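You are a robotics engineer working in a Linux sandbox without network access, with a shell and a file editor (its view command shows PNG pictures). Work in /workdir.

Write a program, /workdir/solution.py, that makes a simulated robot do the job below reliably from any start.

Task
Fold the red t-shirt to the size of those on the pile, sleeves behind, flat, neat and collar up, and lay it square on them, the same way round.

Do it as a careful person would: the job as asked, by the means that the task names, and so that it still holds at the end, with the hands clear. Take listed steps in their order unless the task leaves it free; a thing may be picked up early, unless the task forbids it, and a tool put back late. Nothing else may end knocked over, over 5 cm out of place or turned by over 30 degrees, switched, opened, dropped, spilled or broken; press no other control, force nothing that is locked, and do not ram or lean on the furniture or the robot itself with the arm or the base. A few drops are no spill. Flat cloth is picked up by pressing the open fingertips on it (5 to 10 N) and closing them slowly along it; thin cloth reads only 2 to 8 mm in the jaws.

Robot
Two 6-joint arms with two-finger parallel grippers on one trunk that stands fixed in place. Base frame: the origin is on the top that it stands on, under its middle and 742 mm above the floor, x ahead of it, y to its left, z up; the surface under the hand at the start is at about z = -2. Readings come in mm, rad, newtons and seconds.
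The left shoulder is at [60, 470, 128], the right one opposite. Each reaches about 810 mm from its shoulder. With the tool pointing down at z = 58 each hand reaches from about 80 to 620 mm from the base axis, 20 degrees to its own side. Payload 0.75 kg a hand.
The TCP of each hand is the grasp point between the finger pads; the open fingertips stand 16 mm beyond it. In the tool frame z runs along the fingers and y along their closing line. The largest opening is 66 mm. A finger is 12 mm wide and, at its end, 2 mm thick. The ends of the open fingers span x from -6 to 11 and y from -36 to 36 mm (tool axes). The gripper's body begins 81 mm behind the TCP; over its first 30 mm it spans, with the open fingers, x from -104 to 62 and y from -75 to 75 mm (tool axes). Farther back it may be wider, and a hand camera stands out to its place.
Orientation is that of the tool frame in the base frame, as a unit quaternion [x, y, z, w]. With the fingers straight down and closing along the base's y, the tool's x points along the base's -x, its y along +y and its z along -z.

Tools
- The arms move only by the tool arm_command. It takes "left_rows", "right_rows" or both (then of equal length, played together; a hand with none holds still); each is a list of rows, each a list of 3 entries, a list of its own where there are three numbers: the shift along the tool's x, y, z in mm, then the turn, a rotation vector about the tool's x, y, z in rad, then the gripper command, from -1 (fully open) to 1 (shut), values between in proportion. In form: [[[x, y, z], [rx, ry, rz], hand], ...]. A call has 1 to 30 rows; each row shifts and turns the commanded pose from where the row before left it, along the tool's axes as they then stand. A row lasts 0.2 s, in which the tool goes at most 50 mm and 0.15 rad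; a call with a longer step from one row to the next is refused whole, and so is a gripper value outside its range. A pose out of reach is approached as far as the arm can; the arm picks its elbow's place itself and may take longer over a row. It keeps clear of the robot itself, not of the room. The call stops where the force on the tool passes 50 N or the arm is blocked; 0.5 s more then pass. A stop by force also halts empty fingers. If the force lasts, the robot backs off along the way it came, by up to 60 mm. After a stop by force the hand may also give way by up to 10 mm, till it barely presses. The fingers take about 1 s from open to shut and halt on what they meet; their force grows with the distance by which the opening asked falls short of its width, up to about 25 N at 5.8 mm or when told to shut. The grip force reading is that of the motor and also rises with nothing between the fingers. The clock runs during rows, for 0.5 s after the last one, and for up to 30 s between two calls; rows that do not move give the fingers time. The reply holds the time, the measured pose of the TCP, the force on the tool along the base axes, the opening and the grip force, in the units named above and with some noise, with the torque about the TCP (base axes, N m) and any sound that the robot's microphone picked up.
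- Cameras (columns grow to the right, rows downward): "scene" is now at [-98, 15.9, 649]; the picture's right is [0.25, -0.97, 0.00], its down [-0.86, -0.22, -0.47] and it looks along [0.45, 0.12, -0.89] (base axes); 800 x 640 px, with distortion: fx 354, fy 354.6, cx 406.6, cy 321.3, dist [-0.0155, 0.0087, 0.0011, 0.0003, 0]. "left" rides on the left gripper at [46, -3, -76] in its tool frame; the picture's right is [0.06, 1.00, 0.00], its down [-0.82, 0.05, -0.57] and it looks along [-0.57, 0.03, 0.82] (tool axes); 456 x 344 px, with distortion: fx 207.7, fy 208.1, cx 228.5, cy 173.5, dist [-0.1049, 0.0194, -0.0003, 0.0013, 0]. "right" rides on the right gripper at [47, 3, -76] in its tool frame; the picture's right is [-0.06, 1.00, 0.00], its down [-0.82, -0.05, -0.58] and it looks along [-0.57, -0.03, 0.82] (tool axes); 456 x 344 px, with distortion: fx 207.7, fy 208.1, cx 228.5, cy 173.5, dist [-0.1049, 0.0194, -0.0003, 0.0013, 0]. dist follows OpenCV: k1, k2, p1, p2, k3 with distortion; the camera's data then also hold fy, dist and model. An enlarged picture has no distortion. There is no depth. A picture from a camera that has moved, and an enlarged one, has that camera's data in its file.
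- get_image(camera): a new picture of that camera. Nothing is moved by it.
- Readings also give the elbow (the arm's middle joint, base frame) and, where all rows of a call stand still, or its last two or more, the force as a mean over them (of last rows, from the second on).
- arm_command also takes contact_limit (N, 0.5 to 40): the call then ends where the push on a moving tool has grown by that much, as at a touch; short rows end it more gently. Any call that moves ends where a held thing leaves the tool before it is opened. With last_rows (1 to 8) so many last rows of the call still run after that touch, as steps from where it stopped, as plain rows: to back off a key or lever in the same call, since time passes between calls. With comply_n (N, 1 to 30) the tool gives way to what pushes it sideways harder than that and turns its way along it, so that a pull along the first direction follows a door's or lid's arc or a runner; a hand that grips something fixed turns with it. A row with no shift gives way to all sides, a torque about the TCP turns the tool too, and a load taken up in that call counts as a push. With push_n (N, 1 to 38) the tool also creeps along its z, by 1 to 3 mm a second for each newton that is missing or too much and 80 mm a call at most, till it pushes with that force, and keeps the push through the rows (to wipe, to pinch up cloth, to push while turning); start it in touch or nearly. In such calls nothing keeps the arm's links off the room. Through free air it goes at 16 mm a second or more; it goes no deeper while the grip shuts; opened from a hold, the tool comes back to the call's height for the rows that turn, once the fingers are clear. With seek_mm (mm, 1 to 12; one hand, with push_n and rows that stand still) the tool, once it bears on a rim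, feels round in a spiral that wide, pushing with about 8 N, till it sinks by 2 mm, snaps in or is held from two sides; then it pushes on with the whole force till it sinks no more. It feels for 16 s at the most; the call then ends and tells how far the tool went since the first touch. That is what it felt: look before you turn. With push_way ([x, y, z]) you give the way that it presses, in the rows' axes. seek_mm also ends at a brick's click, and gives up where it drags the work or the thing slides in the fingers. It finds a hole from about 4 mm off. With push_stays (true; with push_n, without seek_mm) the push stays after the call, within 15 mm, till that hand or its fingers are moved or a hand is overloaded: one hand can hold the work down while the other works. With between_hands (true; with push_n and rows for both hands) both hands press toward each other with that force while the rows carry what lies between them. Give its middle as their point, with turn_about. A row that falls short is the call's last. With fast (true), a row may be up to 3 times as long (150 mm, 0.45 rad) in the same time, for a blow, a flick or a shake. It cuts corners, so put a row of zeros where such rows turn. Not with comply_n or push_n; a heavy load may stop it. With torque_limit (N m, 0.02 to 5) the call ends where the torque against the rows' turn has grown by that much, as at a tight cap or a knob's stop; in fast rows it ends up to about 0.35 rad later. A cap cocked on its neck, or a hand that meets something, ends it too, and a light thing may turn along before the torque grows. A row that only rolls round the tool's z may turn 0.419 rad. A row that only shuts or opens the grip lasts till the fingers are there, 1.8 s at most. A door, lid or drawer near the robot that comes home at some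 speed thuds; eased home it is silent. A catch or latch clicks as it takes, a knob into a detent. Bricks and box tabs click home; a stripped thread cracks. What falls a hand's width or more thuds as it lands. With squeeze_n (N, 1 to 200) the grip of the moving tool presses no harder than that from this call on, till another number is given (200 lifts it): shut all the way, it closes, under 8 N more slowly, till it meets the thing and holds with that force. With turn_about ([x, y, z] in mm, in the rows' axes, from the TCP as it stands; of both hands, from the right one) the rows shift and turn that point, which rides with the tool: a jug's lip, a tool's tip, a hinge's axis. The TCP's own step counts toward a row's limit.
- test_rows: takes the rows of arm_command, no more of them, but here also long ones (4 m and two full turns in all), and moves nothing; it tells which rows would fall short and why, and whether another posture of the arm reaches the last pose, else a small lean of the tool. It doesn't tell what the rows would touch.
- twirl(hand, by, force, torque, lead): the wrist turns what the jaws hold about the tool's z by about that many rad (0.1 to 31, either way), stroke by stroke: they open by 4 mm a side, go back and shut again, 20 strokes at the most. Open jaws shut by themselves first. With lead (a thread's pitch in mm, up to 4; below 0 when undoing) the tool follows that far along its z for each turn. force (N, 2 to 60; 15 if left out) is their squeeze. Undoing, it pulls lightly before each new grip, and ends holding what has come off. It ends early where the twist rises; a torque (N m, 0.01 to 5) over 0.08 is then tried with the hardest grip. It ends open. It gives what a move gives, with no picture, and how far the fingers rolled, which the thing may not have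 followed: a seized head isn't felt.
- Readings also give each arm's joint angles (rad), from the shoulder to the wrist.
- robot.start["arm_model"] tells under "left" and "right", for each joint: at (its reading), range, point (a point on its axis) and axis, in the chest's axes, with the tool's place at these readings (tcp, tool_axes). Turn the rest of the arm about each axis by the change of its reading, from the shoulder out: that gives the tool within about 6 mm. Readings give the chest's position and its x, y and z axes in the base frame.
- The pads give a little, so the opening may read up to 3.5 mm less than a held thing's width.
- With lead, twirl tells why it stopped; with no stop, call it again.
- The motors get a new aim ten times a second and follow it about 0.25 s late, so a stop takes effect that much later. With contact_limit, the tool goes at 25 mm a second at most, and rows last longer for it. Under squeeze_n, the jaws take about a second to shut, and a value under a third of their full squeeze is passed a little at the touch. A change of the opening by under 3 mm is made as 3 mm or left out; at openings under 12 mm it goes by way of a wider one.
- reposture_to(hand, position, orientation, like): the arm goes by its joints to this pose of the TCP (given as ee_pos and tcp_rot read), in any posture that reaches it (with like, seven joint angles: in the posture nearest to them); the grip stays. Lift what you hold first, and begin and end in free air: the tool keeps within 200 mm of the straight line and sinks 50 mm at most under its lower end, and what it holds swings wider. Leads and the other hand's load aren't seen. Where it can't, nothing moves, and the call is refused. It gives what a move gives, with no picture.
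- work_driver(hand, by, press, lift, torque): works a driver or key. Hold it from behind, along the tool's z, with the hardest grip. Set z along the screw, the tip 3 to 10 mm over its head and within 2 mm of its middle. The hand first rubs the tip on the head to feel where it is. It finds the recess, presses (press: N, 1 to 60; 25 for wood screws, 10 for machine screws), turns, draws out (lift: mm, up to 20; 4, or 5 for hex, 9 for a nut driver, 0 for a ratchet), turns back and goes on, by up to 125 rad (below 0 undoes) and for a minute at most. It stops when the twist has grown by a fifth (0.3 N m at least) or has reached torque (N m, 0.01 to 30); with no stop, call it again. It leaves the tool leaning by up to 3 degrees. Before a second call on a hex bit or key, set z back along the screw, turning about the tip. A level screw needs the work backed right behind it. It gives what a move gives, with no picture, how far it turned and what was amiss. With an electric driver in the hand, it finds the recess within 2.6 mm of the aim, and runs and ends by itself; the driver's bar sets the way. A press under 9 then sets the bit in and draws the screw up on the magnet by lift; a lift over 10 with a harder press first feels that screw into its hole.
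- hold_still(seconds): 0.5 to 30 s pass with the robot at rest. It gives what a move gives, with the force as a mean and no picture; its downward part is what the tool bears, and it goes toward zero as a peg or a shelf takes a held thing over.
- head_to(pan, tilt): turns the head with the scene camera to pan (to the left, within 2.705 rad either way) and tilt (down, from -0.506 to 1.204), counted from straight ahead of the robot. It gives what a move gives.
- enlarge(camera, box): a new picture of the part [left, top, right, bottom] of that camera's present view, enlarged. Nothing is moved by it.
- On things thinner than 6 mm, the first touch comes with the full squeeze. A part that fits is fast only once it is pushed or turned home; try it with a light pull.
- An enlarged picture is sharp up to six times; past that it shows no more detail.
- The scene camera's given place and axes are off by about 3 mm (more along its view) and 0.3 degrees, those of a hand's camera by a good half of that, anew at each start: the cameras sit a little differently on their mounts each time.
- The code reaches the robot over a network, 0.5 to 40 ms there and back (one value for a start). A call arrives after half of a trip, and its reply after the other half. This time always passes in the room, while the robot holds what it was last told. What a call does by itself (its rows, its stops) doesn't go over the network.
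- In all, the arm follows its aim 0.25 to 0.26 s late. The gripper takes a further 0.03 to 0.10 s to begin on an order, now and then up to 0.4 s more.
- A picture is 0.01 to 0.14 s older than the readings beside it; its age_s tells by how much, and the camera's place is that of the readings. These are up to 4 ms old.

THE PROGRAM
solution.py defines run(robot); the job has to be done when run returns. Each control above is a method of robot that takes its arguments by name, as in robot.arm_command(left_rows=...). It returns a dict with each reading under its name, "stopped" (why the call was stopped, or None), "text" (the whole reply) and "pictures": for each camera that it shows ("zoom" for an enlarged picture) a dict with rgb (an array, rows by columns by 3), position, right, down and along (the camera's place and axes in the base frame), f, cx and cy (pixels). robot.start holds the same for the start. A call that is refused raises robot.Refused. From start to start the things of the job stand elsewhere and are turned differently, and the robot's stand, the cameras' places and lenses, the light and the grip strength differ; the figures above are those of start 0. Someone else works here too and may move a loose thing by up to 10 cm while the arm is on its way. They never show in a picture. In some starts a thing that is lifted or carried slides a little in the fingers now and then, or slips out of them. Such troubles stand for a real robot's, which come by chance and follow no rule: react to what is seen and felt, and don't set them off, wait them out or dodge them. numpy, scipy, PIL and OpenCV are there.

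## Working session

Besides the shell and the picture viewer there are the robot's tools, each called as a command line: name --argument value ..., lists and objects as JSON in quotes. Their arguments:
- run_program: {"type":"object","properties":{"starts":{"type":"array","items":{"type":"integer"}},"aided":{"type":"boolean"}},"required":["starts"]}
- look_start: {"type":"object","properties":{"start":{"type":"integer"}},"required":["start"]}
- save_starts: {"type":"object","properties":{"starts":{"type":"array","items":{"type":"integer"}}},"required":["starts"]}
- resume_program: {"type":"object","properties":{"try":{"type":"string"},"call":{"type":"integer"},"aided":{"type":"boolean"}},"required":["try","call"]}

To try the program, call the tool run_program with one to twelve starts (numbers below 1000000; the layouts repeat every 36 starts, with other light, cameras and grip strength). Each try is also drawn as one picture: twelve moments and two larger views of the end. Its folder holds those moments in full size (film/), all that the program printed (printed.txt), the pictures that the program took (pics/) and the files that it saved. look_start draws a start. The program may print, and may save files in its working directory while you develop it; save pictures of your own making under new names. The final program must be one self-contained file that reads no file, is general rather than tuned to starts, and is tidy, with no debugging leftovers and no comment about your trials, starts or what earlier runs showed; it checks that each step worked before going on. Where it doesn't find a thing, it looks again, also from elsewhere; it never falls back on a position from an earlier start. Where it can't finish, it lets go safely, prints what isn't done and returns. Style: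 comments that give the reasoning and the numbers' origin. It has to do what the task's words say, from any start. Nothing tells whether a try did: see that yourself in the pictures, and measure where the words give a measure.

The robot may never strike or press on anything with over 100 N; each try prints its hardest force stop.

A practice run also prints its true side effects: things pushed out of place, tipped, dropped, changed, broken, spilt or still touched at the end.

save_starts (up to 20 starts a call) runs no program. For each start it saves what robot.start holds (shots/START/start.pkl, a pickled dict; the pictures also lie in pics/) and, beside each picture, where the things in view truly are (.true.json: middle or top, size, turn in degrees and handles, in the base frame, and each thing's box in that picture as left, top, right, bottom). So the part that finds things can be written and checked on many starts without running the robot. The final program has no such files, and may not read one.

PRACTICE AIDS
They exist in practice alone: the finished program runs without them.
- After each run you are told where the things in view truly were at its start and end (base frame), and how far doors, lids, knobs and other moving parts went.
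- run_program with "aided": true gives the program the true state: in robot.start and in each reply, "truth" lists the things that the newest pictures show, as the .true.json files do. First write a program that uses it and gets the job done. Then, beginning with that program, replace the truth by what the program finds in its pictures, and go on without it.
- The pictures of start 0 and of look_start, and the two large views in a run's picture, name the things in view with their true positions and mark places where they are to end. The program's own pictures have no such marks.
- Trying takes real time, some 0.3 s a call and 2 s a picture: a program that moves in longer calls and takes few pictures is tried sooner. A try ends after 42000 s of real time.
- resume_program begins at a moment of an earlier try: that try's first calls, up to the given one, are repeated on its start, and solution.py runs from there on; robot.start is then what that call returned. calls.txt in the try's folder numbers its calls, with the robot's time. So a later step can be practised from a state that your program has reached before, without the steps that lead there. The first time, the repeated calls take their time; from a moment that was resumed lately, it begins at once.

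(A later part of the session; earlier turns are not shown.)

```bash
cd /workdir && sed -n 1,380p src/d_job.py
```

```text
# ------------------------------------------------------------------ room on the table

FAR_LIMIT = 615             # the room's wall may stand just beyond this x
ROBOT_FEET = np.concatenate([grid(-50 - 50j, 50 + 50j, 10).ravel(),         # the camera's mast
                             grid(-100 + 360j, 170 + 600j, 10).ravel(),     # the arms' base plates
                             grid(-100 - 600j, 170 - 360j, 10).ravel()])


# The shirt is laid on the pile by both hands. Here both reach all of the pile, each from a good side.
BERTH = Frame(275 - 230j, turn(-0.5))
WORKPLACE = Frame(225 + 200j, turn(-0.8))
MID_TABLE = 330 + 90j


def crowding(obstacles, places, margin=25):
    """How badly `places` come within `margin` of the obstacles (a cKDTree)."""
    gap = obstacles.query(xy(places), distance_upper_bound=margin)[0]
    return np.sum((1 - np.minimum(gap, margin) / margin) ** 2)


def choose_workplace(obstacles):
    """Where to lay the halved shirt: the frame in the middle of its fold, pointing to its collar.

    It lies aslant, left of the pile's berth, so that the right hand still reaches its left shoulder.
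    """
    shape = mirrored(np.array([-30 + 190j, 115 + 230j, 215 + 160j]), 10)

    def cost(frame):
        return (30 * crowding(obstacles, frame.at(shape), 20) + abs(frame.origin - WORKPLACE.origin)
                + 200 * abs(np.angle(frame.axis / WORKPLACE.axis)))

    return min((Frame(WORKPLACE.origin + shift, WORKPLACE.axis * turn(angle))
                for shift in grid(-30 - 40j, 30 + 0j, 10).ravel() for angle in (-0.1, 0, 0.1)), key=cost)


def choose_bed(obstacles):
    """Where to lay the shirt out flat: the frame in the middle of its hem, pointing to its collar."""
    shape = mirrored(np.array([-20 + 190j, 40 + 190j, 60 + 160j, 250 + 160j, 330 + 215j, 430 + 150j]), 10)

    def cost(frame):
        return (30 * crowding(obstacles, frame.at(shape), 30) + 0.5 * abs(frame.origin - (140 + 120j))
                + 100 * abs(np.angle(frame.axis) + 0.1))

    beds = [Frame(origin, turn(angle)) for origin in grid(140 + 60j, 160 + 180j, 10).ravel()
            for angle in np.arange(-0.3, 0.11, 0.1)]
    return min((bed for bed in beds if abs(bed.at(-155j) - MAST) > 135), key=cost)


def choose_landing(obstacles, span):
    """Where to end a lay of the half-open shirt: the frame between two hands `span` apart."""
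    shape = mirrored(np.array([35 + 1j * (span / 2 + 45), -50 + 1j * (span / 2 + 45), -130 + 180j, -320 + 165j]), 10)

    def cost(frame):
        return (30 * crowding(obstacles, frame.at(shape), 30) + abs(frame.origin.real - 520)
                + 0.3 * abs(frame.origin.imag - 120) + 150 * abs(np.angle(frame.axis)))

    return min((Frame(origin, turn(angle)) for origin in grid(440 - 40j, 530 + 200j, 10).ravel()
                for angle in np.arange(-0.3, 0.31, 0.1)), key=cost)


# ------------------------------------------------------------------ sliding the pile

FRICTION_RADIUS = 76        # the mean distance of the pile's underside from its middle


def near(frame, goal, distance, angle):
    return abs(frame.origin - goal.origin) < distance and abs(np.angle(frame.axis / goal.axis)) < angle


class Push:
    """Pushes that take a box from one frame to another along an arc. The frames may hold arrays.

    The box stays against both fingertips if the line of its friction on the table passes between them.
    """

    def __init__(self, box, start, goal):
        self.box, self.start = box, start
        self.angle = np.angle(goal.axis / start.axis)
        self.way = start.own(goal.origin) * turn(-self.angle / 2) / np.sinc(self.angle / 2 / np.pi) + 1e-6
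        self.inward = turn(np.round(np.angle(self.way) * 2 / np.pi) * np.pi / 2)
        corner = complex(box.length, box.width) / 2 / self.inward
        self.depth, breadth = np.abs(corner.real), np.abs(corner.imag)
        slant = np.angle(self.way / self.inward)
        line = -FRICTION_RADIUS ** 2 * self.angle / dot(self.way, self.inward) - self.depth * np.tan(slant)
        self.offset = np.clip(line, 52 - breadth, breadth - 52)        # both fingers well within the side
        travel = np.abs(self.way + 1j * self.angle * self.inward * (1j * self.offset - self.depth))
        self.cost = np.where((np.abs(slant) < 0.6) & (np.abs(line) < breadth - 35),
                             150 + travel + 400 * slant ** 2 + 0.02 * line ** 2, np.inf)

    def poses(self, obstacles, leans):
        """The right hand's way, or None if something is in it. The hand leans, so that only its tips touch."""
        parts = np.linspace(0, 1, 7)
        frames = [Frame(self.start.at(part * self.way * np.sinc(angle / 2 / np.pi) * turn(angle / 2)),
                        self.start.axis * turn(angle)) for part, angle in zip(parts, parts * self.angle)]
        # The tips come down 30 mm from the pile, which gives by about 12 mm before it slides.
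        stations = [(frames[0], 30)] + [(frame, -12) for frame in frames] + [(frames[-1], 20)]
        tips = np.array([frame.at(self.inward * complex(-self.depth - gap, self.offset)) for frame, gap in stations])
        ways = np.array([frame.axis * self.inward for frame, _ in stations])
        met = [crowding(obstacles, self.box._replace(frame=frame).filled(), 10) for frame in frames[::2]]
        if max(met) > met[0] or crowding(obstacles, np.r_[tips + 36j * ways, tips - 36j * ways], 15):
            return None
        for lean, facing in product(leans, (1, -1)):
            poses = [Pose(tip, TABLE_Z, orientation(facing * way, lean * way), FULL_OPENING)
                     for tip, way in zip(tips, ways)]
            if all(reachable("right", pose) and has_room("right", pose) for pose in poses):
                wrist_flips = np.abs(np.diff([joints("right", pose) for pose in poses], axis=0)).max() > 1
                if not wrist_flips:
                    return poses
        return None


def plan_slide(box, goal, leeway, obstacles):
    """The hand's way for the first of the one or two pushes that take a box to `goal`, or None."""
    shifts, angles = np.array(list(product(np.r_[0, leeway * turn(np.arange(6) * np.pi / 3)], (-0.1, 0, 0.1)))).T
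    ends = Frame(goal.origin + shifts, goal.axis * turn(angles.real))
    amiss = 2 * np.abs(shifts) + 200 * np.abs(angles)
    places = (box.frame.origin + goal.origin) / 2 + grid(-160 - 160j, 160 + 160j, 20).ravel()
    axes = box.frame.axis * (goal.axis / box.frame.axis) ** np.linspace(0, 1, 5)
    stops = Frame(*np.array([*zip(*ends), *product(places, axes)]).T)
    onward = Push(box, Frame(stops.origin[:, None], stops.axis[:, None]), ends).cost
    np.fill_diagonal(onward, 0)     # the first stops are the ends themselves
    onward += amiss
    costs = Push(box, box.frame, stops).cost + onward.min(axis=1)
    for leans, i in product([(0.55, 0.45, 0.35), (0.2, 0.1)], np.argsort(costs)[:np.isfinite(costs).sum()]):
        k = onward[i].argmin()
        stop, end = Frame(stops.origin[i], stops.axis[i]), Frame(ends.origin[k], ends.axis[k])
        poses = Push(box, box.frame, stop).poses(obstacles, leans)
        if poses and (i == k or Push(box, stop, end).poses(obstacles, leans)):
            return poses
    return None


# ------------------------------------------------------------------ the job

GAZES = [(0.15, 0.95), (-0.35, 0.95), (0.6, 0.95), (0.0, 1.2)]      # the first takes in the whole top
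HANG_Z = 470                # the shirt, 430 long, hangs free from here
MOST_LAYS, MOST_HALVINGS, MOST_STACKINGS, MOST_ATTEMPTS = 10, 3, 7, 5


def trail(pull):
    """(ahead of the fold's place, above the table, tilt of the hands) for laying the shirt down halved.

    Going on while still high drags the hem's half straight before the other one comes down on it. Tilting the
    hands lets it hang lower. Each brings the hem about 18 mm farther out, and each is one unit of `pull`.
    """
    drag, tilt = min(pull, 1), 0.7 * max(pull - 1, 0)
    return [(260 + 60 * drag, 280, tilt), (260 + 55 * drag, 240 - 35 * drag, tilt), (205 - 15 * drag, 190, tilt),
            (120, 105 - 15 * drag, 0.7 * tilt), (0, 10, 0)]


class Zigzag(namedtuple("Zigzag", "along aside angle width sweep")):
    """The hands' way for laying the hanging halved shirt on the pile, relative to that.

    Going right and down, they drag the right sleeve and side onto the pile. Where they turn back, the right fold
    forms. Going left they lay the front over it, and the short left side is drawn under as it meets the pile.
    The hanging shirt bends toward its cross fold, so the hands come in from `sweep` nearer the collar's end.
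    """

    def frame(self, pile):
        return pile.frame.carry(Frame(complex(self.along, self.aside), turn(self.angle)))

    def stations(self):
        """(place, height above the pile, tilt of the hands)"""
        left = 0.5j * self.width
        return [(self.sweep + 160j, 345, 0), (0.3 * self.sweep + 4j - left, self.width + 5, 0.3),
                (0.15 * self.sweep + 9j - left, self.width - 55, 0.5), (-33j, 55, 0.7), (40j, 36, 0.7), (left - 13j, 24, 0.7)]

    def amended(self, packet):
        """The way that best undoes the overhangs which this one gave. Part of them is chance, so not in full."""
        effects = np.array([OUTWARD.real, OUTWARD.imag, 70 * dot(1j * ENDWARD, OUTWARD), np.abs(OUTWARD.imag) / 2,
                            (0, 0.1, 0, -0.06, -0.26, 0, 0, 0)])
        weighted = effects / np.array([9, 6, 4, 5, 5, 7, 4, 4]) ** 2        # each gauge's scatter
        stiffness = np.diag(1 / np.array([20, 20, 0.06, 20, 40]) ** 2)      # how far each is likely to be off
        # Moving the right fold by a few mm brings the collar nearer to the middle.
        wanted = np.clip(2 - packet.aside / 3, 0, 5) * np.abs(OUTWARD.imag)
        change = np.linalg.solve(weighted @ effects.T + stiffness, weighted @ (wanted - packet.overhangs))
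        return Zigzag(*np.clip(self + 0.8 * change, (-50, -40, -0.2, 155, -40), (50, 40, 0.2, 205, 100)))


class Job:
    def __init__(self, robot):
        self.robot = robot
        self.arms = Arms(robot)
        self.gaze = None
        self.pile = None        # where the pile was last known to be
        self.top = None         # the red shirt's box, while it lies on the pile and hides it
        self.home = None        # where the pile stood before it was slid
        self.floor = TABLE_Z    # the table's height as last felt
        self.obstacles = self.taken = cKDTree(xy(ROBOT_FEET))
        self.tried = []         # where the hands last laid the hanging shirt down, or failed to get hold of it

    # ---- looking

    def picture(self, camera):
        return Picture(self.robot.get_image(camera=camera)["pictures"][camera])

    def close_up(self, overview, places, height):
        pixels = overview.pixels(xyz(places, TABLE_Z + height))
        size = overview.red.shape[::-1]
        box = np.r_[np.maximum(pixels.min(axis=0) - 20, 0), np.minimum(pixels.max(axis=0) + 20, size)]
        return Picture(self.robot.enlarge(camera="scene", box=box.astype(int).tolist())["pictures"]["zoom"])

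    def search(self, name, find):
        """Look round till `find` finds its thing in a picture. Returns both."""
        for gaze in GAZES:
            if gaze != self.gaze:
                self.robot.head_to(pan=gaze[0], tilt=gaze[1])
                self.gaze = gaze
            picture = self.picture("scene")
            found = find(picture)
            if found is not None:
                return picture, found
        raise Failed(f"{name} is nowhere to be seen")

    def see_shirt(self, height=3):
        """The shirt's outline, taking its edge to lie `height` above the table, and the picture it is from."""
        overview, rough = self.search("the red t-shirt", lambda picture: picture.shirt(height))
        picture = self.close_up(overview, rough.points, height)
        return picture.shirt(height) or rough, picture

    def see_pile(self, turned=1):
        """Under the red shirt the pile is followed by that; `turned` is about how far it has been turned since."""
        if self.top:
            before = self.top.frame
            self.top = fit_box(self.see_shirt(PACKET_HEIGHT)[0], before.axis * turned)
            self.pile = self.pile._replace(frame=self.top.frame.carry(before.relative(self.pile.frame)))
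        else:
            about = self.pile and self.pile.frame.axis * turned
            overview, rough = self.search("the pile", lambda picture: find_pile(picture, about))
            self.pile = find_pile(self.close_up(overview, rough.filled(30), PILE_HEIGHT), about) or rough
        return self.pile

    def survey(self):
        """Note what stands on the table, or is to stand there."""
        picture, pile = self.search("the pile", find_pile)
        self.obstacles = cKDTree(xy(np.r_[pile.filled(12), find_tub(picture), ROBOT_FEET]))
        self.taken = cKDTree(np.r_[self.obstacles.data, xy(pile._replace(frame=BERTH).filled(12))])

    def park(self, hands=HANDS, aside=470):
        """Take the hands out of the camera's view of the table."""
        ways = {}
        for hand in hands:
            now, place = self.arms.aim[hand], complex(250, SIDE[hand] * aside)
            facing = turn(-np.clip(joints(hand, now)[5], -EASY_ROLL, EASY_ROLL))
            ways[hand] = self.arms.swing(hand, carrying(hand, place, 230, facing, now.opening))
        self.arms.move(ways)
        for hand in hands:
            self.arms.settle(hand)

    # ---- pinching

    def view(self, hand):
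        return self.picture(hand), self.arms.read(hand)

    def pinch(self, grips, outline):
        """Pinch the shirt's edge with one hand or both. Returns where the fingers have closed, as the scene camera sees it."""
        arms, poses, self.tried = self.arms, plan_pinch(grips), []
        if poses is None:
            raise Failed("the shirt's edge is out of reach")
        arms.approach({hand: looking(hand, pose) for hand, pose in poses.items()}, 0)
        views = {hand: self.view(hand) for hand in grips}
        shifts = {hand: hand_error([views[hand]], outline, grip.place) for hand, grip in grips.items()}
        if None in shifts.values():
            raise Failed("the shirt no longer lies as it was seen")
        empty = list(grips)
        for deeper in (0, 4, 8):
            goals = {hand: poses[hand].moved(shifts[hand] - deeper * grips[hand].outward, 20 + outline.height,
                                             opening=grips[hand].opening + 2 * deeper) for hand in empty}
            arms.move({hand: [goal] for hand, goal in goals.items()})
            arms.touch_down(empty)
            arms.move({hand: [arms.pressed(hand).moved(up=-deeper / 3)] for hand in empty})
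            self.correct({hand: goal.place - shifts[hand] for hand, goal in goals.items()}, grips, outline, views, shifts)
            arms.shut({hand: -grips[hand].scoop * grips[hand].outward for hand in empty})
            empty = [hand for hand in empty if not arms.holds(hand)]
            if not empty:
                return {hand: arms.read(hand).place - shifts[hand] for hand in grips}
            arms.move({hand: [goals[hand].moved(opening=0), goals[hand]] for hand in empty})
        self.tried = [grip.place for grip in grips.values()]
        raise Failed("the fingers did not get hold of the cloth")

    def correct(self, wanted, grips, outline, views, shifts):
        """With the fingertips down their height is certain: look again, and set them down anew if they are off."""
        arms = self.arms
        for _ in range(2):
            ways = {}
            for hand, place in wanted.items():
                now, aim = arms.read(hand), arms.aim[hand]
                floor = now.lowest - (not grips[hand].dip) * outline.height / 3
                shift = hand_error([views[hand], self.view(hand)], outline, grips[hand].place, floor)
                shifts[hand] = shifts[hand] if shift is None else shift
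                error = place + shifts[hand] - now.place
                own = error / grips[hand].outward
                if abs(own.real) > 4 or abs(own.imag) > 6:
                    lifted = aim._replace(z=now.z + 20 + outline.height)
                    ways[hand] = [lifted, lifted.moved(error), aim.moved(error)]
            if not ways:
                return
            arms.move(ways, step=[46, 10, 14])
            wanted = {hand: wanted[hand] for hand in ways}

    def release(self, hands, wipe=None, opening=26):
        """Open, stroke the pinched edge flat in the direction `wipe`, and draw back."""
        ways = {}
        for hand in hands:
            opened = self.arms.aim[hand].moved(opening=opening)
            wiped = opened.moved(wipe[hand] if wipe else 0)
            ways[hand] = [opened, wiped, withdrawn(hand, wiped, 80)]
        self.arms.move(ways, step=[20, 14, 40])

    def let_go(self):
        """After a mishap: lay what is still held on the table, trailing it so that it stays spread; clear the hands."""
        arms = self.arms
        holding = [hand for hand in HANDS if arms.holds(hand) and arms.read(hand).z > TABLE_Z + 25]
        others = [hand for hand in HANDS if hand not in holding]
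        if others:
            self.release(others, opening=36)
            self.park(others)
        if holding:
            held = {hand: arms.aim[hand] for hand in holding}
            middle = np.mean([pose.place for pose in held.values()])
            end = choose_landing(self.obstacles, 300)
            stations = ((middle, 250), (end.at(-250), HANG_Z), (end.at(-290), 340), (end.at(-20), TABLE_Z + 30))
            arms.move({hand: [easy_pose(hand, pose.place - middle + place, z, pose.facing) for place, z in stations]
                       for hand, pose in held.items()})
            self.release(holding, opening=36)
            self.park(holding)

    def recover(self):
        """Let go with care; if that fails too, just open the hands and raise them."""
        for steps in ([self.let_go], [lambda: self.release(HANDS, opening=50), self.park], [self.park]):
            try:
                for step in steps:
                    step()
                return
            except Failed as trouble:
                print(f"While letting go: {trouble}.")

    # ---- spreading the shirt out

    def spread(self):
        """Lift the shirt and lay it down till it lies flat and face up, hem toward the robot.

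        Hanging it by the cuffs brings out the hem, and hanging it by the hem the rest, so these take turns.
        """
        by_hem = False
        for count in range(MOST_LAYS):
            outline, picture = self.see_shirt()
            chest = find_chest(outline, picture)
            if find_flat(outline, chest, 10 + count):
                return
            self.survey()
            corners = find_hem_corners(outline, chest)
            grips = corners and share_out([corner_grip(corner, 7) for corner in corners])
            in_vain = grips and by_hem and self.just_tried(corners)
            face_down = not chest and outline.area > 0.85 * FLAT_AREA
            by_hem = grips and plan_pinch(grips) and (face_down or not in_vain)
            try:
                if not by_hem:
                    self.lay_by_corners(picture.shirt(7) or outline, chest)
                elif in_vain:
                    self.turn_over(grips, outline)
                else:
                    self.lay_by_hem(grips, outline)
            except Failed as trouble:
                print(f"Trying again: {trouble}.")
                self.let_go()
        raise Failed("the shirt would not lie flat")

    def just_tried(self, corners):
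        return self.tried and all(np.abs(np.array(self.tried) - corner[0]).min() < 70 for corner in corners)

    def lay_by_corners(self, outline, chest):
        """Hanging from both cuffs, the shirt falls open. They lie to either side of the chest; where
        that doesn't show, two corners far apart are mostly cuffs or hem corners, and bring out the others."""
        def worth(pair):
            (a, _, bend_a), (b, _, bend_b) = pair
            if self.just_tried(pair):
                return 0
```

```bash
cd /workdir && sed -n 380,760p src/d_job.py
```

```text
                return 0
            if chest:
                return abs(chest.own(a).imag - chest.own(b).imag) + 0.4 * sum(min(chest.own(c).real, 0) for c in (a, b))
            return abs(a - b) + 40 * (min(bend_a, 1.6) + min(bend_b, 1.6))

        def free(grips):
            outer_fingers = np.array([grip.place + 20 * grip.outward for grip in grips.values()])
            return not crowding(self.obstacles, outer_fingers, 12) and plan_pinch(grips)

        choices = [share_out([corner_grip(corner) for corner in pair])
                   for pair in sorted(combinations(outline.corners(), 2), key=worth, reverse=True)]
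        astray = MID_TABLE - outline.points.mean()
        if not any(map(free, choices[:1])) and abs(astray) > 100:
            leading = sorted(outline.corners(), key=lambda corner: -dot(corner[0], unit(astray)) - 30 * corner[2])
            for corner, hand in product(leading, HANDS):
                if free({hand: corner_grip(corner)}):
                    return self.drag(hand, corner_grip(corner), outline, 110 * unit(astray))
        grips = next(filter(free, choices), None)
        if grips is None:
            raise Failed("no two corners of the shirt are in reach")
        self.pinch(grips, outline)
        hanger = self.hang(choose_landing(self.obstacles, 400), 470)
        hanger.lay(choose_landing(self.obstacles, hanger.span))
        self.tried = hanger.places()
        self.release(HANDS, opening=36)
        self.park()

    def drag(self, hand, grip, outline, by):
        """Draw the shirt over the table by one corner."""
        self.pinch({hand: grip}, outline)
        now = self.arms.aim[hand]
        self.arms.move({hand: [carrying(hand, now.place + shift, TABLE_Z + 30, now.facing) for shift in (0, by)]}, step=30)
        self.release([hand], opening=40)
        self.park([hand])

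    def lay_by_hem(self, grips, outline):
        """Hanging from its hem corners the shirt is a plain sheet, and is laid down as one."""
        self.pinch(grips, outline)
        bed = choose_bed(self.taken)
        hanger = self.hang(bed, 2 * HEM.imag - 10)
        hanger.go([(bed.along(ahead), z) for ahead, z in ((435, HANG_Z), (430, 425), (210, 195), (10, TABLE_Z + 10))])
        self.tried = hanger.places()
        self.release(HANDS, wipe={hand: bed.ahead * (-8 + 8j * SIDE[hand]) for hand in HANDS}, opening=32)
        self.park()

    def turn_over(self, grips, outline):
        """The shirt lies face down. Turn it by over a quarter, so that each hand can take the other hem corner."""
        self.pinch(grips, outline)
        hanger, end = Hanger(self.arms, EASY_ROLL), Frame(MID_TABLE - 20 - 80j, turn(1.8))
        hanger.lift(Frame(end.at(100), turn(0.6)))
        hanger.go([(Frame(end.at(100), turn(1.2)), 380), (end.along(80), 100), (end, TABLE_Z + 12)])
        left, right = hanger.places()
        self.release(HANDS, opening=32)
        self.park()
        outline = self.see_shirt()[0]
        self.lay_by_hem({hand: corner_grip(min(outline.corners(), key=lambda corner: abs(corner[0] - place)))
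                         for hand, place in zip(HANDS, (right, left))}, outline)

    def hang(self, end, widest):
        """Lift the pinched shirt clear of the table and draw its top edge straight."""
        hanger = Hanger(self.arms, EASY_ROLL)
        above = Frame(270 + 1j * end.origin.imag, 1)
        hanger.lift(above)
        for _ in range(5):
            slack = self.slack()
            if slack < 4 or hanger.span >= widest:
                break
            hanger.span = min(hanger.span + min(slack, 110), widest)
            hanger.go([(above, HANG_Z)], step=25)
        return hanger

    def slack(self):
        """How much longer the sagging top edge of the hanging shirt is than the way between the hands."""
        left, right = (self.arms.read(hand) for hand in HANDS)
        span, parts, drops = abs(right.place - left.place), np.linspace(0.15, 0.85, 15), np.arange(0, 220, 3)
        picture = self.picture("scene")
        places = left.place + parts * (right.place - left.place)
        cloth = picture.sample(picture.red | picture.yellow, places[:, None], (left.z + right.z) / 2 - TABLE_Z - drops)
        sag = drops[cloth.argmax(axis=1)]
        return np.sort(np.hypot(parts * span, sag) + np.hypot((1 - parts) * span, sag))[-2] - span

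    # ---- folding

    def halve(self):
        """Lift the shirt at its sides, half way up, and lay it down toward the robot: the hem goes under the collar."""
        outline, picture = self.see_shirt()
        waist = find_flat(outline, find_chest(outline, picture), 25)
        if waist is None:
            raise Failed("the shirt no longer lies flat")
        grips = {}
        for hand in HANDS:
            across = 1j * SIDE[hand] * waist.ahead
            grips[hand] = Grip(outline.edge(waist.origin + HEM.imag * across, across) - 5 * across, across, 30, 0.2,
                               waist.ahead)
        self.pinch(grips, outline)
        goal = choose_workplace(self.taken)
        hanger = Hanger(self.arms, FULL_ROLL)
        hanger.go([(hanger.start, 150)], step=35)
        hanger.span = max(hanger.span, 2 * HEM.imag - 36)
        rise, pull = [(hanger.start, 280)], 1
        for count in range(MOST_HALVINGS):
            hanger.go(rise + [(goal.along(ahead), TABLE_Z + z, tilt) for ahead, z, tilt in trail(pull)], step=35)
            miss = find_halved(*self.see_shirt(6), goal).lead - LEAD
            if abs(miss) < 8 + 3 * count or (miss > 0 and pull == 0):
                break
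            # The fold gets slacker with each lay, which adds about 4 mm.
            rise, pull = [(goal.along(110), 120), (goal.along(230), 260)], np.clip(pull - (miss + 4) / 18, 0, 2.3)
        self.release(HANDS, wipe={hand: 10j * SIDE[hand] * goal.ahead for hand in HANDS}, opening=30)
        self.park()
        return goal

    def lift_halved(self, laid):
        """Lift the halved shirt by both ends of the line of its left side fold, with all its layers.
        Returns the hanger, and how far the shirt's middle is from the hanger's, toward the cross fold."""
        outline, picture = self.see_shirt(6)
        half = find_halved(outline, picture, laid)
        if abs(half.lead - LEAD) > 19:
            raise Failed("the hem did not come to lie at the shoulders")
        ahead = half.frame.ahead
        inner, outer = half.shoulder + np.sort((0, half.lead))
        opening = min(44 + 1.5 * abs(outer - inner), FULL_OPENING)
        fold = outline.edge(half.frame.at(1j * (CREASE - 6)), -ahead)
        place = outer + 10 - opening / 2
        held = self.pinch({"left": Grip(fold + 4 * ahead, -ahead, 34, 0.2, -1j * ahead, 0.12, 6),
                           "right": Grip(half.frame.at(place), ahead, opening, 0.2, 1j * ahead, 7 / opening,
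                                         1.15 * (place - inner + 19).real)}, outline)
        self.floor = self.arms.read("left").lowest - 4      # the pinched cloth is under the fingertips
        hanger = Tenter(self.arms, FULL_ROLL)
        hanger.span += 15       # what the pinches have gathered
        hanger.go([(hanger.start.along(-back), z, 0, inward)
                   for back, z, inward in ((5, 45, 0.6), (30, 120, 1), (110, 260, 1), (170, 395, 1))], step=35)
        return hanger, half.frame.own((held["left"] + held["right"]) / 2).real - half.collar.real / 2

    def stack(self, hanger, middle, strictness):
        """Lay the hanging shirt on the pile with both sides under it. Measure it before letting go,
        and if it is off, lift it again and lay it with that allowed for."""
        way = Zigzag(middle + 14, 0, 0, self.pile.width + 5, 45)
        for count in range(MOST_STACKINGS):
            pile = self.see_pile()
            if not near(pile.frame, BERTH, 45, 0.4):
                fault = "the pile has been moved"
                break
            frame = way.frame(pile)
            self.cross_pile(hanger, frame, way.stations(), 30)
            packet = judge_packet(*self.see_shirt(PACKET_HEIGHT), pile, hanger.places())
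            fault = max(packet.faults, key=packet.faults.get)
            if packet.faults[fault] < strictness + 0.05 * count:
                self.top = packet.box
                self.release(HANDS, wipe={hand: -14 * SIDE[hand] * frame.ahead for hand in HANDS}, opening=18)
                self.park(aside=560)
                return
            self.cross_pile(hanger, frame, [(20j, 120, 0.5), (0j, 240, 0.2), (70j, 370, 0), (270j, 370, 0)], 46)
            if packet.faults[fault] > 3:
                break       # a layer is not in the pinch and hangs out
            way = way.amended(packet)
        hanger.go([(hanger.start.along(-back), TABLE_Z + z) for back, z in ((230, 330), (130, 190), (0, 15))])
        self.release(HANDS, opening=36)
        raise Failed(f"the shirt would not lie neatly: {fault}")

    def cross_pile(self, hanger, frame, stations, step):
        for place, height, tilt in stations:
            eased = 0.96 if height < 30 else 1      # a taut crease would spring back when it is let go
            hanger.go([(frame.carry(Frame(place, eased * 1j)), self.floor + PILE_HEIGHT + height, -tilt)], step)
            hanger.make_up_for_sag()

    def pat(self):
        """Press the folds down with the open fingertips, so that they don't stand hollow."""
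        frame, z = self.top.frame, self.floor + PILE_HEIGHT
        spots = frame.at(np.array([85 + 50j, 10 + 45j, -65 + 45j, -70 - 45j, 10 - 45j, 85 - 25j]))
        way = [carrying("right", spot, z + up, frame.ahead, 40) for spot in spots for up in (65, 10, 10, 65)]
        self.arms.approach({"right": way[0]})
        self.arms.move({"right": way}, step=35)
        self.park(["right"], 560)

    def inspect(self, strictness):
        """With the hands clear, check the shirt on the pile against the task's measures."""
        self.top, _, _, faults = judge_packet(*self.see_shirt(PACKET_HEIGHT), self.pile)
        fault = max(faults, key=faults.get)
        if faults[fault] > strictness:
            raise Failed(f"the shirt is on the pile, but {fault}")

    def take_off(self):
        """If the shirt lies on the pile, pinch it on top, near the collar's end, and lay it on the table again."""
        arms, outline, spots = self.arms, self.see_shirt(PACKET_HEIGHT)[0], self.pile.filled(-25)
        spots = spots[outline.covers(spots) & (outline.distance(spots) > 30)]
        if len(spots):
            spot = spots[np.abs(spots - self.pile.frame.at(45)).argmin()]
            facing = unit(spot - SHOULDER["right"])
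            arms.approach({"right": carrying("right", spot, TABLE_Z + PACKET_HEIGHT + 40, facing, 44)})
            arms.touch_down(["right"], TABLE_Z + PILE_HEIGHT + 6)
            arms.shut({"right": 0})
            if not arms.holds("right"):
                raise Failed("the shirt lies badly on the pile and the fingers did not get hold of it")
            self.top = None
            self.let_go()
        self.top = None

    # ---- sliding the pile

    def slide_pile(self, goal):
        """Push the pile to `goal`, looking after each push. Tells whether it has come near enough."""
        pile = self.see_pile()
        for count in range(6):
            if near(pile.frame, goal, 20 + 3 * count, 0.18):        # short pushes only dent the soft pile
                break
            in_way = ROBOT_FEET if self.top else np.r_[ROBOT_FEET, self.see_shirt()[0].filled()]
            poses = plan_slide(pile, goal, 12, cKDTree(xy(in_way)))
            if poses is None:
                break
            self.arms.move({"right": self.arms.swing("right", withdrawn("right", poses[0], 155))})
            turned = 1
            if self.pile_unmoved():
                self.home = self.home or pile.frame
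                self.shove(poses)
                turned = poses[-1].facing / poses[0].facing
            self.park(["right"], 600)
            pile = self.see_pile(turned)
        return near(pile.frame, goal, 36, 0.3)

    def pile_unmoved(self):
        """Whether none of the pile's top shows beside where it was last seen."""
        picture, box = self.picture("scene"), self.top or self.pile
        around = box.filled(120)
        around = around[box.beyond(around).max(axis=1) > 22]
        colour, height = (picture.red, PACKET_HEIGHT) if self.top else (picture.green, PILE_HEIGHT - 10)
        return picture.sample(colour, around, height).sum() < 12

    def shove(self, poses):
        """Push with the right hand's open fingertips, just clear of the table, along `poses`."""
        arms = self.arms
        arms.move({"right": [poses[0].moved(up=25)]})
        try:
            arms.touch_down(["right"])
            z = np.clip(arms.read("right").z, TABLE_Z + 2, TABLE_Z + 9) + 6
        except Failed:
            z = TABLE_Z + 10        # over the table's edge; its height is known well enough without
        way = [pose._replace(z=z) for pose in poses]
        arms.move({"right": [arms.aim["right"]._replace(z=z)] + way[1:]}, step=20)
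        arms.move({"right": [withdrawn("right", way[-1], 150)]})

    def return_pile(self):
        if self.home and not self.slide_pile(self.home):
            raise Failed("the pile is not back in its place")

    # ---- all of it

    def attempt(self, strictness):
        self.park(aside=600)
        if self.pile:
            self.take_off()
        at_berth = self.slide_pile(BERTH)       # at first the crumpled shirt may be in the way
        self.spread()
        if not (at_berth and self.pile_unmoved() or self.slide_pile(BERTH)):
            raise Failed("the pile cannot be brought within reach of both hands")
        self.survey()
        self.stack(*self.lift_halved(self.halve()), strictness)
        self.pat()
        self.inspect(max(1, strictness + 0.2))


def corner_grip(corner, bite=10):
    place, outward = corner[:2]
    return Grip(place - bite * outward, outward, 18 + 2 * bite, 0.7)


def share_out(grips):
    """Of two grips, the one farther left goes to the left hand."""
    return dict(zip(HANDS, sorted(grips, key=lambda grip: -grip.place.imag)))


def easy_pose(hand, place, z, facing):
    """The carrying pose that comes as near to `facing` as it can with little roll of the wrist."""
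    away = unit(place - SHOULDER[hand])
    return carrying(hand, place, z, away * turn(np.clip(np.angle(facing / away), -EASY_ROLL, EASY_ROLL)))


class Hanger:
    """Both hands carrying the cloth as one rigid bar. They turn with it, till their wrists have rolled by `most_roll`."""

    def __init__(self, arms, most_roll):
        self.arms, self.most_roll = arms, most_roll
        left, right = self.places()
        self.span = abs(left - right)
        self.start = Frame((left + right) / 2, -1j * unit(left - right))
        self.pinched = dict(arms.aim)
        self.sag = dict.fromkeys(HANDS, 0)

    def places(self):
        return [self.arms.read(hand).place for hand in HANDS]

    def place(self, hand, frame):
        return frame.at(0.5j * SIDE[hand] * self.span)

    def facing(self, hand, frame):
        pinched = self.pinched[hand]
        before, away = (unit(place - SHOULDER[hand]) for place in (pinched.place, self.place(hand, frame)))
        roll = np.angle([pinched.facing / before, frame.axis / self.start.axis, before / away]).sum()
        return away * turn(np.clip(roll, -self.most_roll, self.most_roll))

    def poses(self, frame, z, tilt=0):
        return carrying_both([self.place(hand, frame) for hand in HANDS], [z + self.sag[hand] for hand in HANDS],
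                             [self.facing(hand, frame) for hand in HANDS], tilt * frame.axis)

    def make_up_for_sag(self):
        """Aim as much higher as the soft arms now hang below their aim."""
        self.sag = {hand: self.arms.aim[hand].z - self.arms.read(hand).z for hand in HANDS}

    def go(self, stations, step=46):
        poses = [self.poses(*station) for station in stations]
        self.arms.move(dict(zip(HANDS, zip(*poses))), step=step)
        if not all(self.arms.holds(hand) for hand in HANDS):
            raise Failed("the cloth slipped out of the fingers")

    def lift(self, above):
        """Straight up at first, so that nothing is dragged; then up to the full height."""
        slackened = Frame(self.start.origin, 0.95 * self.start.axis)
        half_way = Frame((self.start.origin + above.origin) / 2, unit(self.start.axis + above.axis))
        self.go([(slackened, 130), (half_way, 320), (above, HANG_Z)])

    def lay(self, end):
        """Go forward a little faster than down: the cloth then lays itself out under the hands."""
        run = next(back for back in range(470, -1, -10)
                   if all(self.place(hand, end.along(-back)).real > 85
                          and abs(self.place(hand, end.along(-back)) - SHOULDER[hand]) > 145 for hand in HANDS))
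        self.go([(Frame(end.at(-part * run), end.axis), 10 + part * 385) for part in np.linspace(1, 0, 7)])


class Tenter(Hanger):
    """Both hands holding the ends of a crease taut.

    A pinch from above turns the cloth's edge up. So the hands lean toward each other, which unbends it.
    """

    def poses(self, frame, z, tilt=0, inward=1):
        turned = Rotation.from_rotvec([0, 0, np.angle(frame.axis / self.start.axis)]).as_matrix()
        return [nearest_reachable(hand, Pose(
            self.place(hand, frame), z + self.sag[hand],
            leaning(tilt * frame.axis) @ leaning(-1j * SIDE[hand] * 1.1 * inward * frame.axis) @ turned @ self.pinched[hand].rot,
            0)) for hand in HANDS]


def run(robot):
    job = Job(robot)

    def carry_out(step, *arguments):
        """Returns what went wrong, if anything; the hands are then emptied and taken clear."""
        try:
            return step(*arguments)
        except Failed as trouble:
            job.recover()
            return trouble

    for count in range(MOST_ATTEMPTS):
        # At first only a lay well within the measures will do, as the camera is a few millimetres unsure.
        trouble = carry_out(job.attempt, 0.62 + 0.06 * count)
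        if not trouble:
            break
        print(f"Attempt {count + 1} failed: {trouble}.")
    undone = [trouble, carry_out(job.return_pile) and carry_out(job.return_pile)]
    if not any(undone):
        undone.append(carry_out(job.inspect, 1.2))
    for trouble in filter(None, undone):
        print(f"Not done: {trouble}.")
    if not any(undone):
        print("The red t-shirt lies folded on the pile.")
```

```bash
cd /workdir && cat src/z_dev.py; cat exp/common.py; cat exp/e14.py; cat mk.sh; cat dev/mk.sh; cat dev/sum.sh
```

```text
# ================= DEV ONLY =================
import os, sys, time, pickle, traceback
from PIL import Image
START = int(os.getcwd().split('start')[-1]) if 'start' in os.getcwd() else -1
T0 = time.time(); D = {'n': 0, 'truth': [], 'raw': None, 'view': None, 'h': 0}
def c2(z): return f"({z.real:.0f},{z.imag:.0f})"
class Spy:
    def __init__(s, rb): s.rb = rb; s.start = rb.start; s.Refused = rb.Refused; s.calls = 0
    def __getattr__(s, name):
        f = getattr(s.rb, name)
        def g(**kw):
            r = f(**kw); s.calls += 1
            if r.get('pictures'):
                D['raw'] = list(r['pictures'].values())[0]
                if kw.get('camera') == 'scene': D['truth'] = r.get('truth') or []
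            if name == 'arm_command':
                st = [x.name for x in traceback.extract_stack()[:-1] if x.name not in ('move', 'play', 'g', 'w')][-2:]
                hs = [h for h in HANDS if h + '_rows' in kw]
                ex = [l.replace('approached as far as the arm can', '')[:170] for l in r['text'].split('\n') if 'reach' in l or 'sound' in l or 'short' in l]
                sp = (r['stopped'] or '').replace('the force on the tool changed by as much as was asked', 'touch').split(';')[0]
                print(f"#{s.calls} [{time.time()-T0:.0f} {r['time']:.1f}] {'/'.join(st)} n{len(kw[hs[0]+'_rows'])}", *[f"| {h[0]} {np.round(np.array(r[h+'_ee_pos'])+16*Rotation.from_quat(r[h+'_tcp_rot']).as_matrix()[:,2]).astype(int)} F{np.round(r[h+'_contact_force']).astype(int)} o{r[h+'_opening']}" for h in hs], sp, ex or '')
            return r
        return g
def topv(raw, x0, x1, y0, y1, z, s=1.):
    p = Picture(raw); X, Y = np.meshgrid(np.arange(x1, x0, -s), np.arange(y1, y0, -s), indexing='ij')
    P = (np.stack([X, Y, np.full(X.shape, z)], -1) - p.position) @ p.axes.T; x, y = P[..., 0] / P[..., 2], P[..., 1] / P[..., 2]
    r2 = x * x + y * y; k = 1 + p.distortion[0] * r2 + p.distortion[1] * r2 * r2
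    return cv2.remap(raw['rgb'], (p.lens[0, 0] * x * k + p.lens[0, 2]).astype(np.float32), (p.lens[1, 1] * y * k + p.lens[1, 2]).astype(np.float32), cv2.INTER_LINEAR)
def wrap(cls, name):
    def deco(fn):
        old = getattr(cls, name)
        def w(*a, **k): return fn(old, *a, **k)
        setattr(cls, name, w); return fn
    return deco
def red_truth(): return next((t for t in D['truth'] if t['name'] == 'red t-shirt'), None)
@wrap(Job, 'see_shirt')
def _(old, s, height=3):
    o, p = old(s, height); D['n'] += 1; t = red_truth(); n = f"t{D['n']:02d}"
    pickle.dump((D['raw'], t, D['truth']), open(n + '.pkl', 'wb'))
    lo = complex(o.points.real.min(), o.points.imag.min()); hi = complex(o.points.real.max(), o.points.imag.max()); m = (lo + hi) / 2
    R = 300 if max((hi - lo).real, (hi - lo).imag) > 310 else 175; sc = R / 250
    x1, y1 = m.real + R, m.imag + R; tv = topv(D['raw'], x1 - 2 * R + .01, x1, y1 - 2 * R + .01, y1, TABLE_Z + height, sc).copy()
    P = lambda z: (int((y1 - z.imag) / sc), int((x1 - z.real) / sc))
    for x in range(0, 700, 100): cv2.putText(tv, f'-{x}', (0, P(x + 0j)[1] + 4), 0, .4, (0, 160, 255))
    for y in range(-700, 700, 100): cv2.putText(tv, f'|{y}', (P(y * 1j)[0] - 2, 495), 0, .4, (0, 160, 255))
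    if t and 'own_corners' in t:
        for i, c in enumerate(t['own_corners'] + [t['neck']]): q = P(complex(*c[:2])); cv2.circle(tv, q, 3, (0, 0, 255), -1); cv2.putText(tv, str(i), q, 0, .5, (0, 0, 255))
    D['view'] = (n, tv, P); Image.fromarray(tv).save(n + '.png')
    print('LOOK', n, f'call {s.robot.calls} area {o.area/1000:.0f}', t and {k: (np.array(v).astype(int).tolist() if k != 'lies_open' else v) for k, v in t.items() if k not in ('name', 'box', 'corners')})
    return o, p
@wrap(Job, 'pinch')
def _(old, s, grips, outline, *a, **k):
    n, tv, P = D['view']; poses = plan_pinch(grips)
    for h, g in grips.items():
        cv2.line(tv, P(g.place - g.outward * g.opening / 2), P(g.place + g.outward * g.opening / 2), (0, 255, 0) if h == 'left' else (0, 255, 255), 2)
        print('PINCH', h, c2(g.place), f'out {np.degrees(np.angle(g.outward)):.0f}', poses and f'facing {np.degrees(np.angle(poses[h].facing)):.0f} lean {poses[h].lean:.2f}')
    Image.fromarray(tv).save(n + '.png')
    return old(s, grips, outline, *a, **k)
@wrap(Job, 'view')
def _(old, s, hand):
    r = old(s, hand); r[0].raw = D['raw']; r[0].hand = hand; return r
_he = hand_error
def hand_error(views, outline, place, floor=None):
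    box = {}
    def tr(f, e, a):
        if f.f_code.co_name == 'hand_error' and e == 'return': box.update(f.f_locals)
    sys.setprofile(tr); r = _he(views, outline, place, floor); sys.setprofile(None); D['h'] += 1; n = f"h{D['h']:02d}"
    pickle.dump(([(v.raw, tuple(p)) for v, p in views], outline.points, outline.height, place, floor, red_truth()), open(n + '.pkl', 'wb'))
    if 'error' not in box: print('  sight', n, 'nothing'); return r
    e = box['error']; print('  sight', views[0][0].hand, n, r is not None and c2(r), f"z {e[2]:.0f} rot {np.round(e[3:] * 100).astype(int)} agree {box['agreeing']:.2f}")
    pic, pose = views[-1]; q = Picture(pic.raw); R = Rotation.from_rotvec(e[3:]); t = pose.point((0, 0, 0))
    q.position = t + e[:3] + R.apply(q.position - t); q.axes = R.apply(q.axes); im = pic.raw['rgb'].copy(); P3 = xyz(np.r_[outline.points[::2], place], TABLE_Z + outline.height)
    ok = ((P3 - q.position) @ q.axes[2]) > .5 * np.linalg.norm(P3 - q.position, axis=1)
    for k, px in enumerate(q.pixels(P3)):
        if ok[k]: cv2.circle(im, tuple(px.astype(int).tolist()), *((4, (0, 255, 0)) if k == len(P3) - 1 else (1, (0, 0, 255))), -1)
    Image.fromarray(im).save(n + '.png'); return r
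@wrap(Job, 'slack')
def _(old, s):
    r = old(s); print(f"  slack {r:.0f} span {abs(s.arms.read('left').place-s.arms.read('right').place):.0f}"); return r
def own_truth(f):
    t = red_truth(); return t and [c2(f.own(complex(*q[:2]))) + f'{q[2]:.0f}' for q in t['own_corners'] + [t['neck']]]
_ff = find_flat
def find_flat(o, chest, leeway):
    r = _ff(o, chest, leeway); hem = find_square_end(o, chest, 190)
    if hem: print('FLAT', bool(r), f'{abs(hem.axis):.2f} len {hem.own(o.points).real.max():.0f} free {free_length(o, hem):.0f}', chest and c2(hem.own(chest.origin)), own_truth(r or hem))
    return r
_jp = judge_packet
def judge_packet(o, p, pile, held=()):
    b, ov, aside, faults = r = _jp(o, p, pile, held); t = red_truth(); g = next((q for q in D['truth'] if 'green' in q['name']), None); D['ptop'] = ptop = D.get('ptop') or 32
    print('PACK', D.get('tag', ''), D['view'][0], c2(pile.frame.own(b.frame.origin)), f'{np.degrees(np.angle(b.frame.axis / pile.frame.axis)):.0f} {b.length:.0f}x{b.width:.0f} col {aside:.0f}', ov.round().astype(int).tolist(),
          ' '.join(f'{k}{v*100:.0f}' for k, v in zip('LWEABJSCV', faults.values())), t and f"| mean {t['centre'][2]-ptop:.0f} top {t['top_z']-ptop:.0f} " + ' '.join(own_truth(pile.frame)), g and 'green ' + c2(pile.frame.own(complex(*g['centre'][:2]))))
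    G = pile.frame.at(grid(-150 - 130j, 149 + 129j, 1))[::-1, ::-1]; px = p.pixels(xyz(G, TABLE_Z + PACKET_HEIGHT)).astype(np.float32); im = cv2.remap(D['raw']['rgb'], px[..., 0], px[..., 1], 1).copy()
    P = lambda q: (int(130 - pile.frame.own(q).imag), int(150 - pile.frame.own(q).real))
    for B, c in ((pile, (0, 160, 0)), (b, (0, 0, 255))): cv2.polylines(im, [np.array([P(q) for q in B.corners()[[0, 1, 3, 2]]])], True, c, 1)
    cv2.putText(im, D.get('tag', '') + f' {max(faults.values()):.2f}', (2, 295), 0, .5, (0, 0, 255)); Image.fromarray(im).save('p' + D['view'][0][1:] + '.png')
    pickle.dump(tuple(pile.frame) + tuple(pile[1:]), open('p' + D['view'][0][1:] + '.pkl', 'wb'))
    return r
@wrap(Job, 'inspect')
def _(old, s, k):
    D['tag'] = 'free'
    try: return old(s, k)
    finally: D['tag'] = ''
@wrap(Job, 'shove')
def _(old, s, p):
    print(f'PUSH {c2(p[0].place)}->{c2(p[-2].place)} f{np.degrees(np.angle(p[0].facing)):4.0f}>{np.degrees(np.angle(p[-1].facing)):4.0f} l{p[0].lean:.2f}'); return old(s, p)
for _n in ('lay_by_corners', 'lay_by_hem', 'turn_over', 'pat', 'drag', 'halve', 'take_off', 'return_pile'):
    @wrap(Job, _n)
    def _(old, s, *a, _n=_n):
        print('DO', _n, f'call {s.robot.calls} [{time.time()-T0:.0f}]')
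        if time.time() - T0 > D.get('limit', 1e9) and _n != 'return_pile': raise TimeoutError
        return old(s, *a)
_fh = find_halved
def find_halved(o, p, laid):
    r = _fh(o, p, laid)
    print('HALF', c2(laid.own(r.frame.origin)), f'{np.degrees(np.angle(r.frame.axis / laid.axis)):.0f}', own_truth(r.frame), 'collar', c2(r.collar), 'hem-sh', round(r.lead))
    return r
@wrap(Job, 'see_pile')
def _(old, s, *a):
    b = old(s, *a); g = next((q for q in D['truth'] if 'green' in q['name']), None)
    if g and not s.top: D['ptop'] = g['top_z']
    print('PILE', c2(b.frame.origin), f'{np.degrees(np.angle(b.frame.axis)):.0f} {b.length:.0f}x{b.width:.0f}', *[t['name'][7] + c2(complex(*t['centre'][:2])) for t in D['truth'] if 'folded' in t['name']]); return b
@wrap(Zigzag, 'frame')
def _(old, s, pile):
    print('WAY', [round(float(v), 2 if i == 2 else None) for i, v in enumerate(s)]); return old(s, pile)
_run = run
def run(robot):
    sys.stdout = open('log.txt', 'w', buffering=1)
    try: (globals().get('experiment') or _run)(Spy(robot))
    except Exception: traceback.print_exc(file=sys.stdout)
def snap(s, name, cam='scene'):
    s.picture(cam); im = Image.fromarray(D['raw']['rgb'])
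    (im.crop((170, 20, 620, 416)) if cam == 'scene' else im).save(name + '.png')
def hang_log(s, hanger, name='g0'):
    snap(s, name); l, r = hanger.places()
    print('HANG', f'span {hanger.span:.0f}/{abs(l-r):.0f}', [f'{c2(hanger.start.own(s.arms.read(h).place))}{s.arms.read(h).z:.0f} o{s.arms.read(h).opening}' for h in HANDS], own_truth(hanger.start))
def rel_log(s, tag='rel'):
    D['tag'] = tag; judge_packet(*s.see_shirt(PACKET_HEIGHT), s.pile); D['tag'] = ''
@wrap(Job, 'pinch')
def _(old, s, grips, outline):
    r = old(s, grips, outline)
    if any(g.dip for g in grips.values()):
        for h in grips: snap(s, 'k' + h[0], h)
    return r
def resumed_hang(robot, l0=.61, ax=-48):
    """Job and hanger for a moment at which the halved shirt hangs"""
    s = Job(robot)
    for h in HANDS: s.arms.aim[h] = s.arms.aim[h]._replace(opening=0)
    hg = Tenter(s.arms, FULL_ROLL); u = turn(np.radians(ax))
    hg.start = Frame(hg.start.at(170), 1j * u)
    for h, f, l, d in (('left', -1j * u, 0, .12), ('right', 1j * u, l0, .14)):
        hg.pinched[h] = s.arms.aim[h]._replace(rot=leaning(SIDE[h] * u * d) @ orientation(f, l * f))
    s.see_pile(); s.floor = -9
    return s, hg
def try_lay(s, hg, path, aim, tag, step=30, lift=True):
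    frame = s.pile.frame.carry(aim); s.cross_pile(hg, frame, path, step); D['tag'] = tag
    judge_packet(*s.see_shirt(PACKET_HEIGHT), s.pile, hg.places())
    if lift: s.cross_pile(hg, frame, [(20, 120, 0.5), (0, 240, 0.2), (70, 370, 0)], 46)
    return frame
D['limit'] = 3300
@wrap(Job, 'stack')
def _(old, s, hg, *a):
    hang_log(s, hg); old(s, hg, *a); D['limit'] = 1e9
@wrap(Job, 'pat')
def _(old, s):
    old(s); D['limit'] = 3300
#!/bin/bash
# mk.sh [exp file] : dev build ; mk.sh final : clean build
cd /workdir
if [ "$1" = final ]; then cat src/[a-y]_*.py > solution.py; else cat src/[a-y]_*.py src/z_dev.py $1 > solution.py; fi
python3 -m py_compile solution.py && wc -l solution.py
#!/bin/bash
# mock runs in parallel, short summary
for s in "$@"; do timeout 500 python3 /workdir/dev/mock.py $s >/dev/null & done; wait
for s in "$@"; do echo -n "== $s: "; grep -vE "^(#|LOOK|PINCH|PILE|FLAT|HALF|HANG|WAY|  sight|  slack|    )" /tmp/mock/000_start$s/log.txt | sed -E 's/^DO (\S+).*/\1/; s/^PUSH.*/push/; s/^PACK (\S*) .*/[\1]/; s/lay_by_//' | cut -c1-110 | uniq | head -${N:-30} | tr '\n' ' '; echo; done
#!/bin/bash
for d in $(ls -d /workdir/runs/$1_start* | sort -V); do echo -n "== ${d##*start}: "; grep -vE "^(#|LOOK|PINCH|PILE|FLAT|HANG|WAY|  sight|  slack|    |  File|Traceback|$)" $d/log.txt | sed -E 's/^DO (\S+).*/\1/; s/^PUSH.*/push/; s/^PACK (\S*) .*/[\1]/; s/lay_by_//; s/^HALF.*hem-sh (.*)/H\1/; s/the shirt would not lie neatly: //; s/Attempt (.) failed:/A\1!/' | cut -c1-${2:-110} | tr '\n' ' '; echo; done
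```

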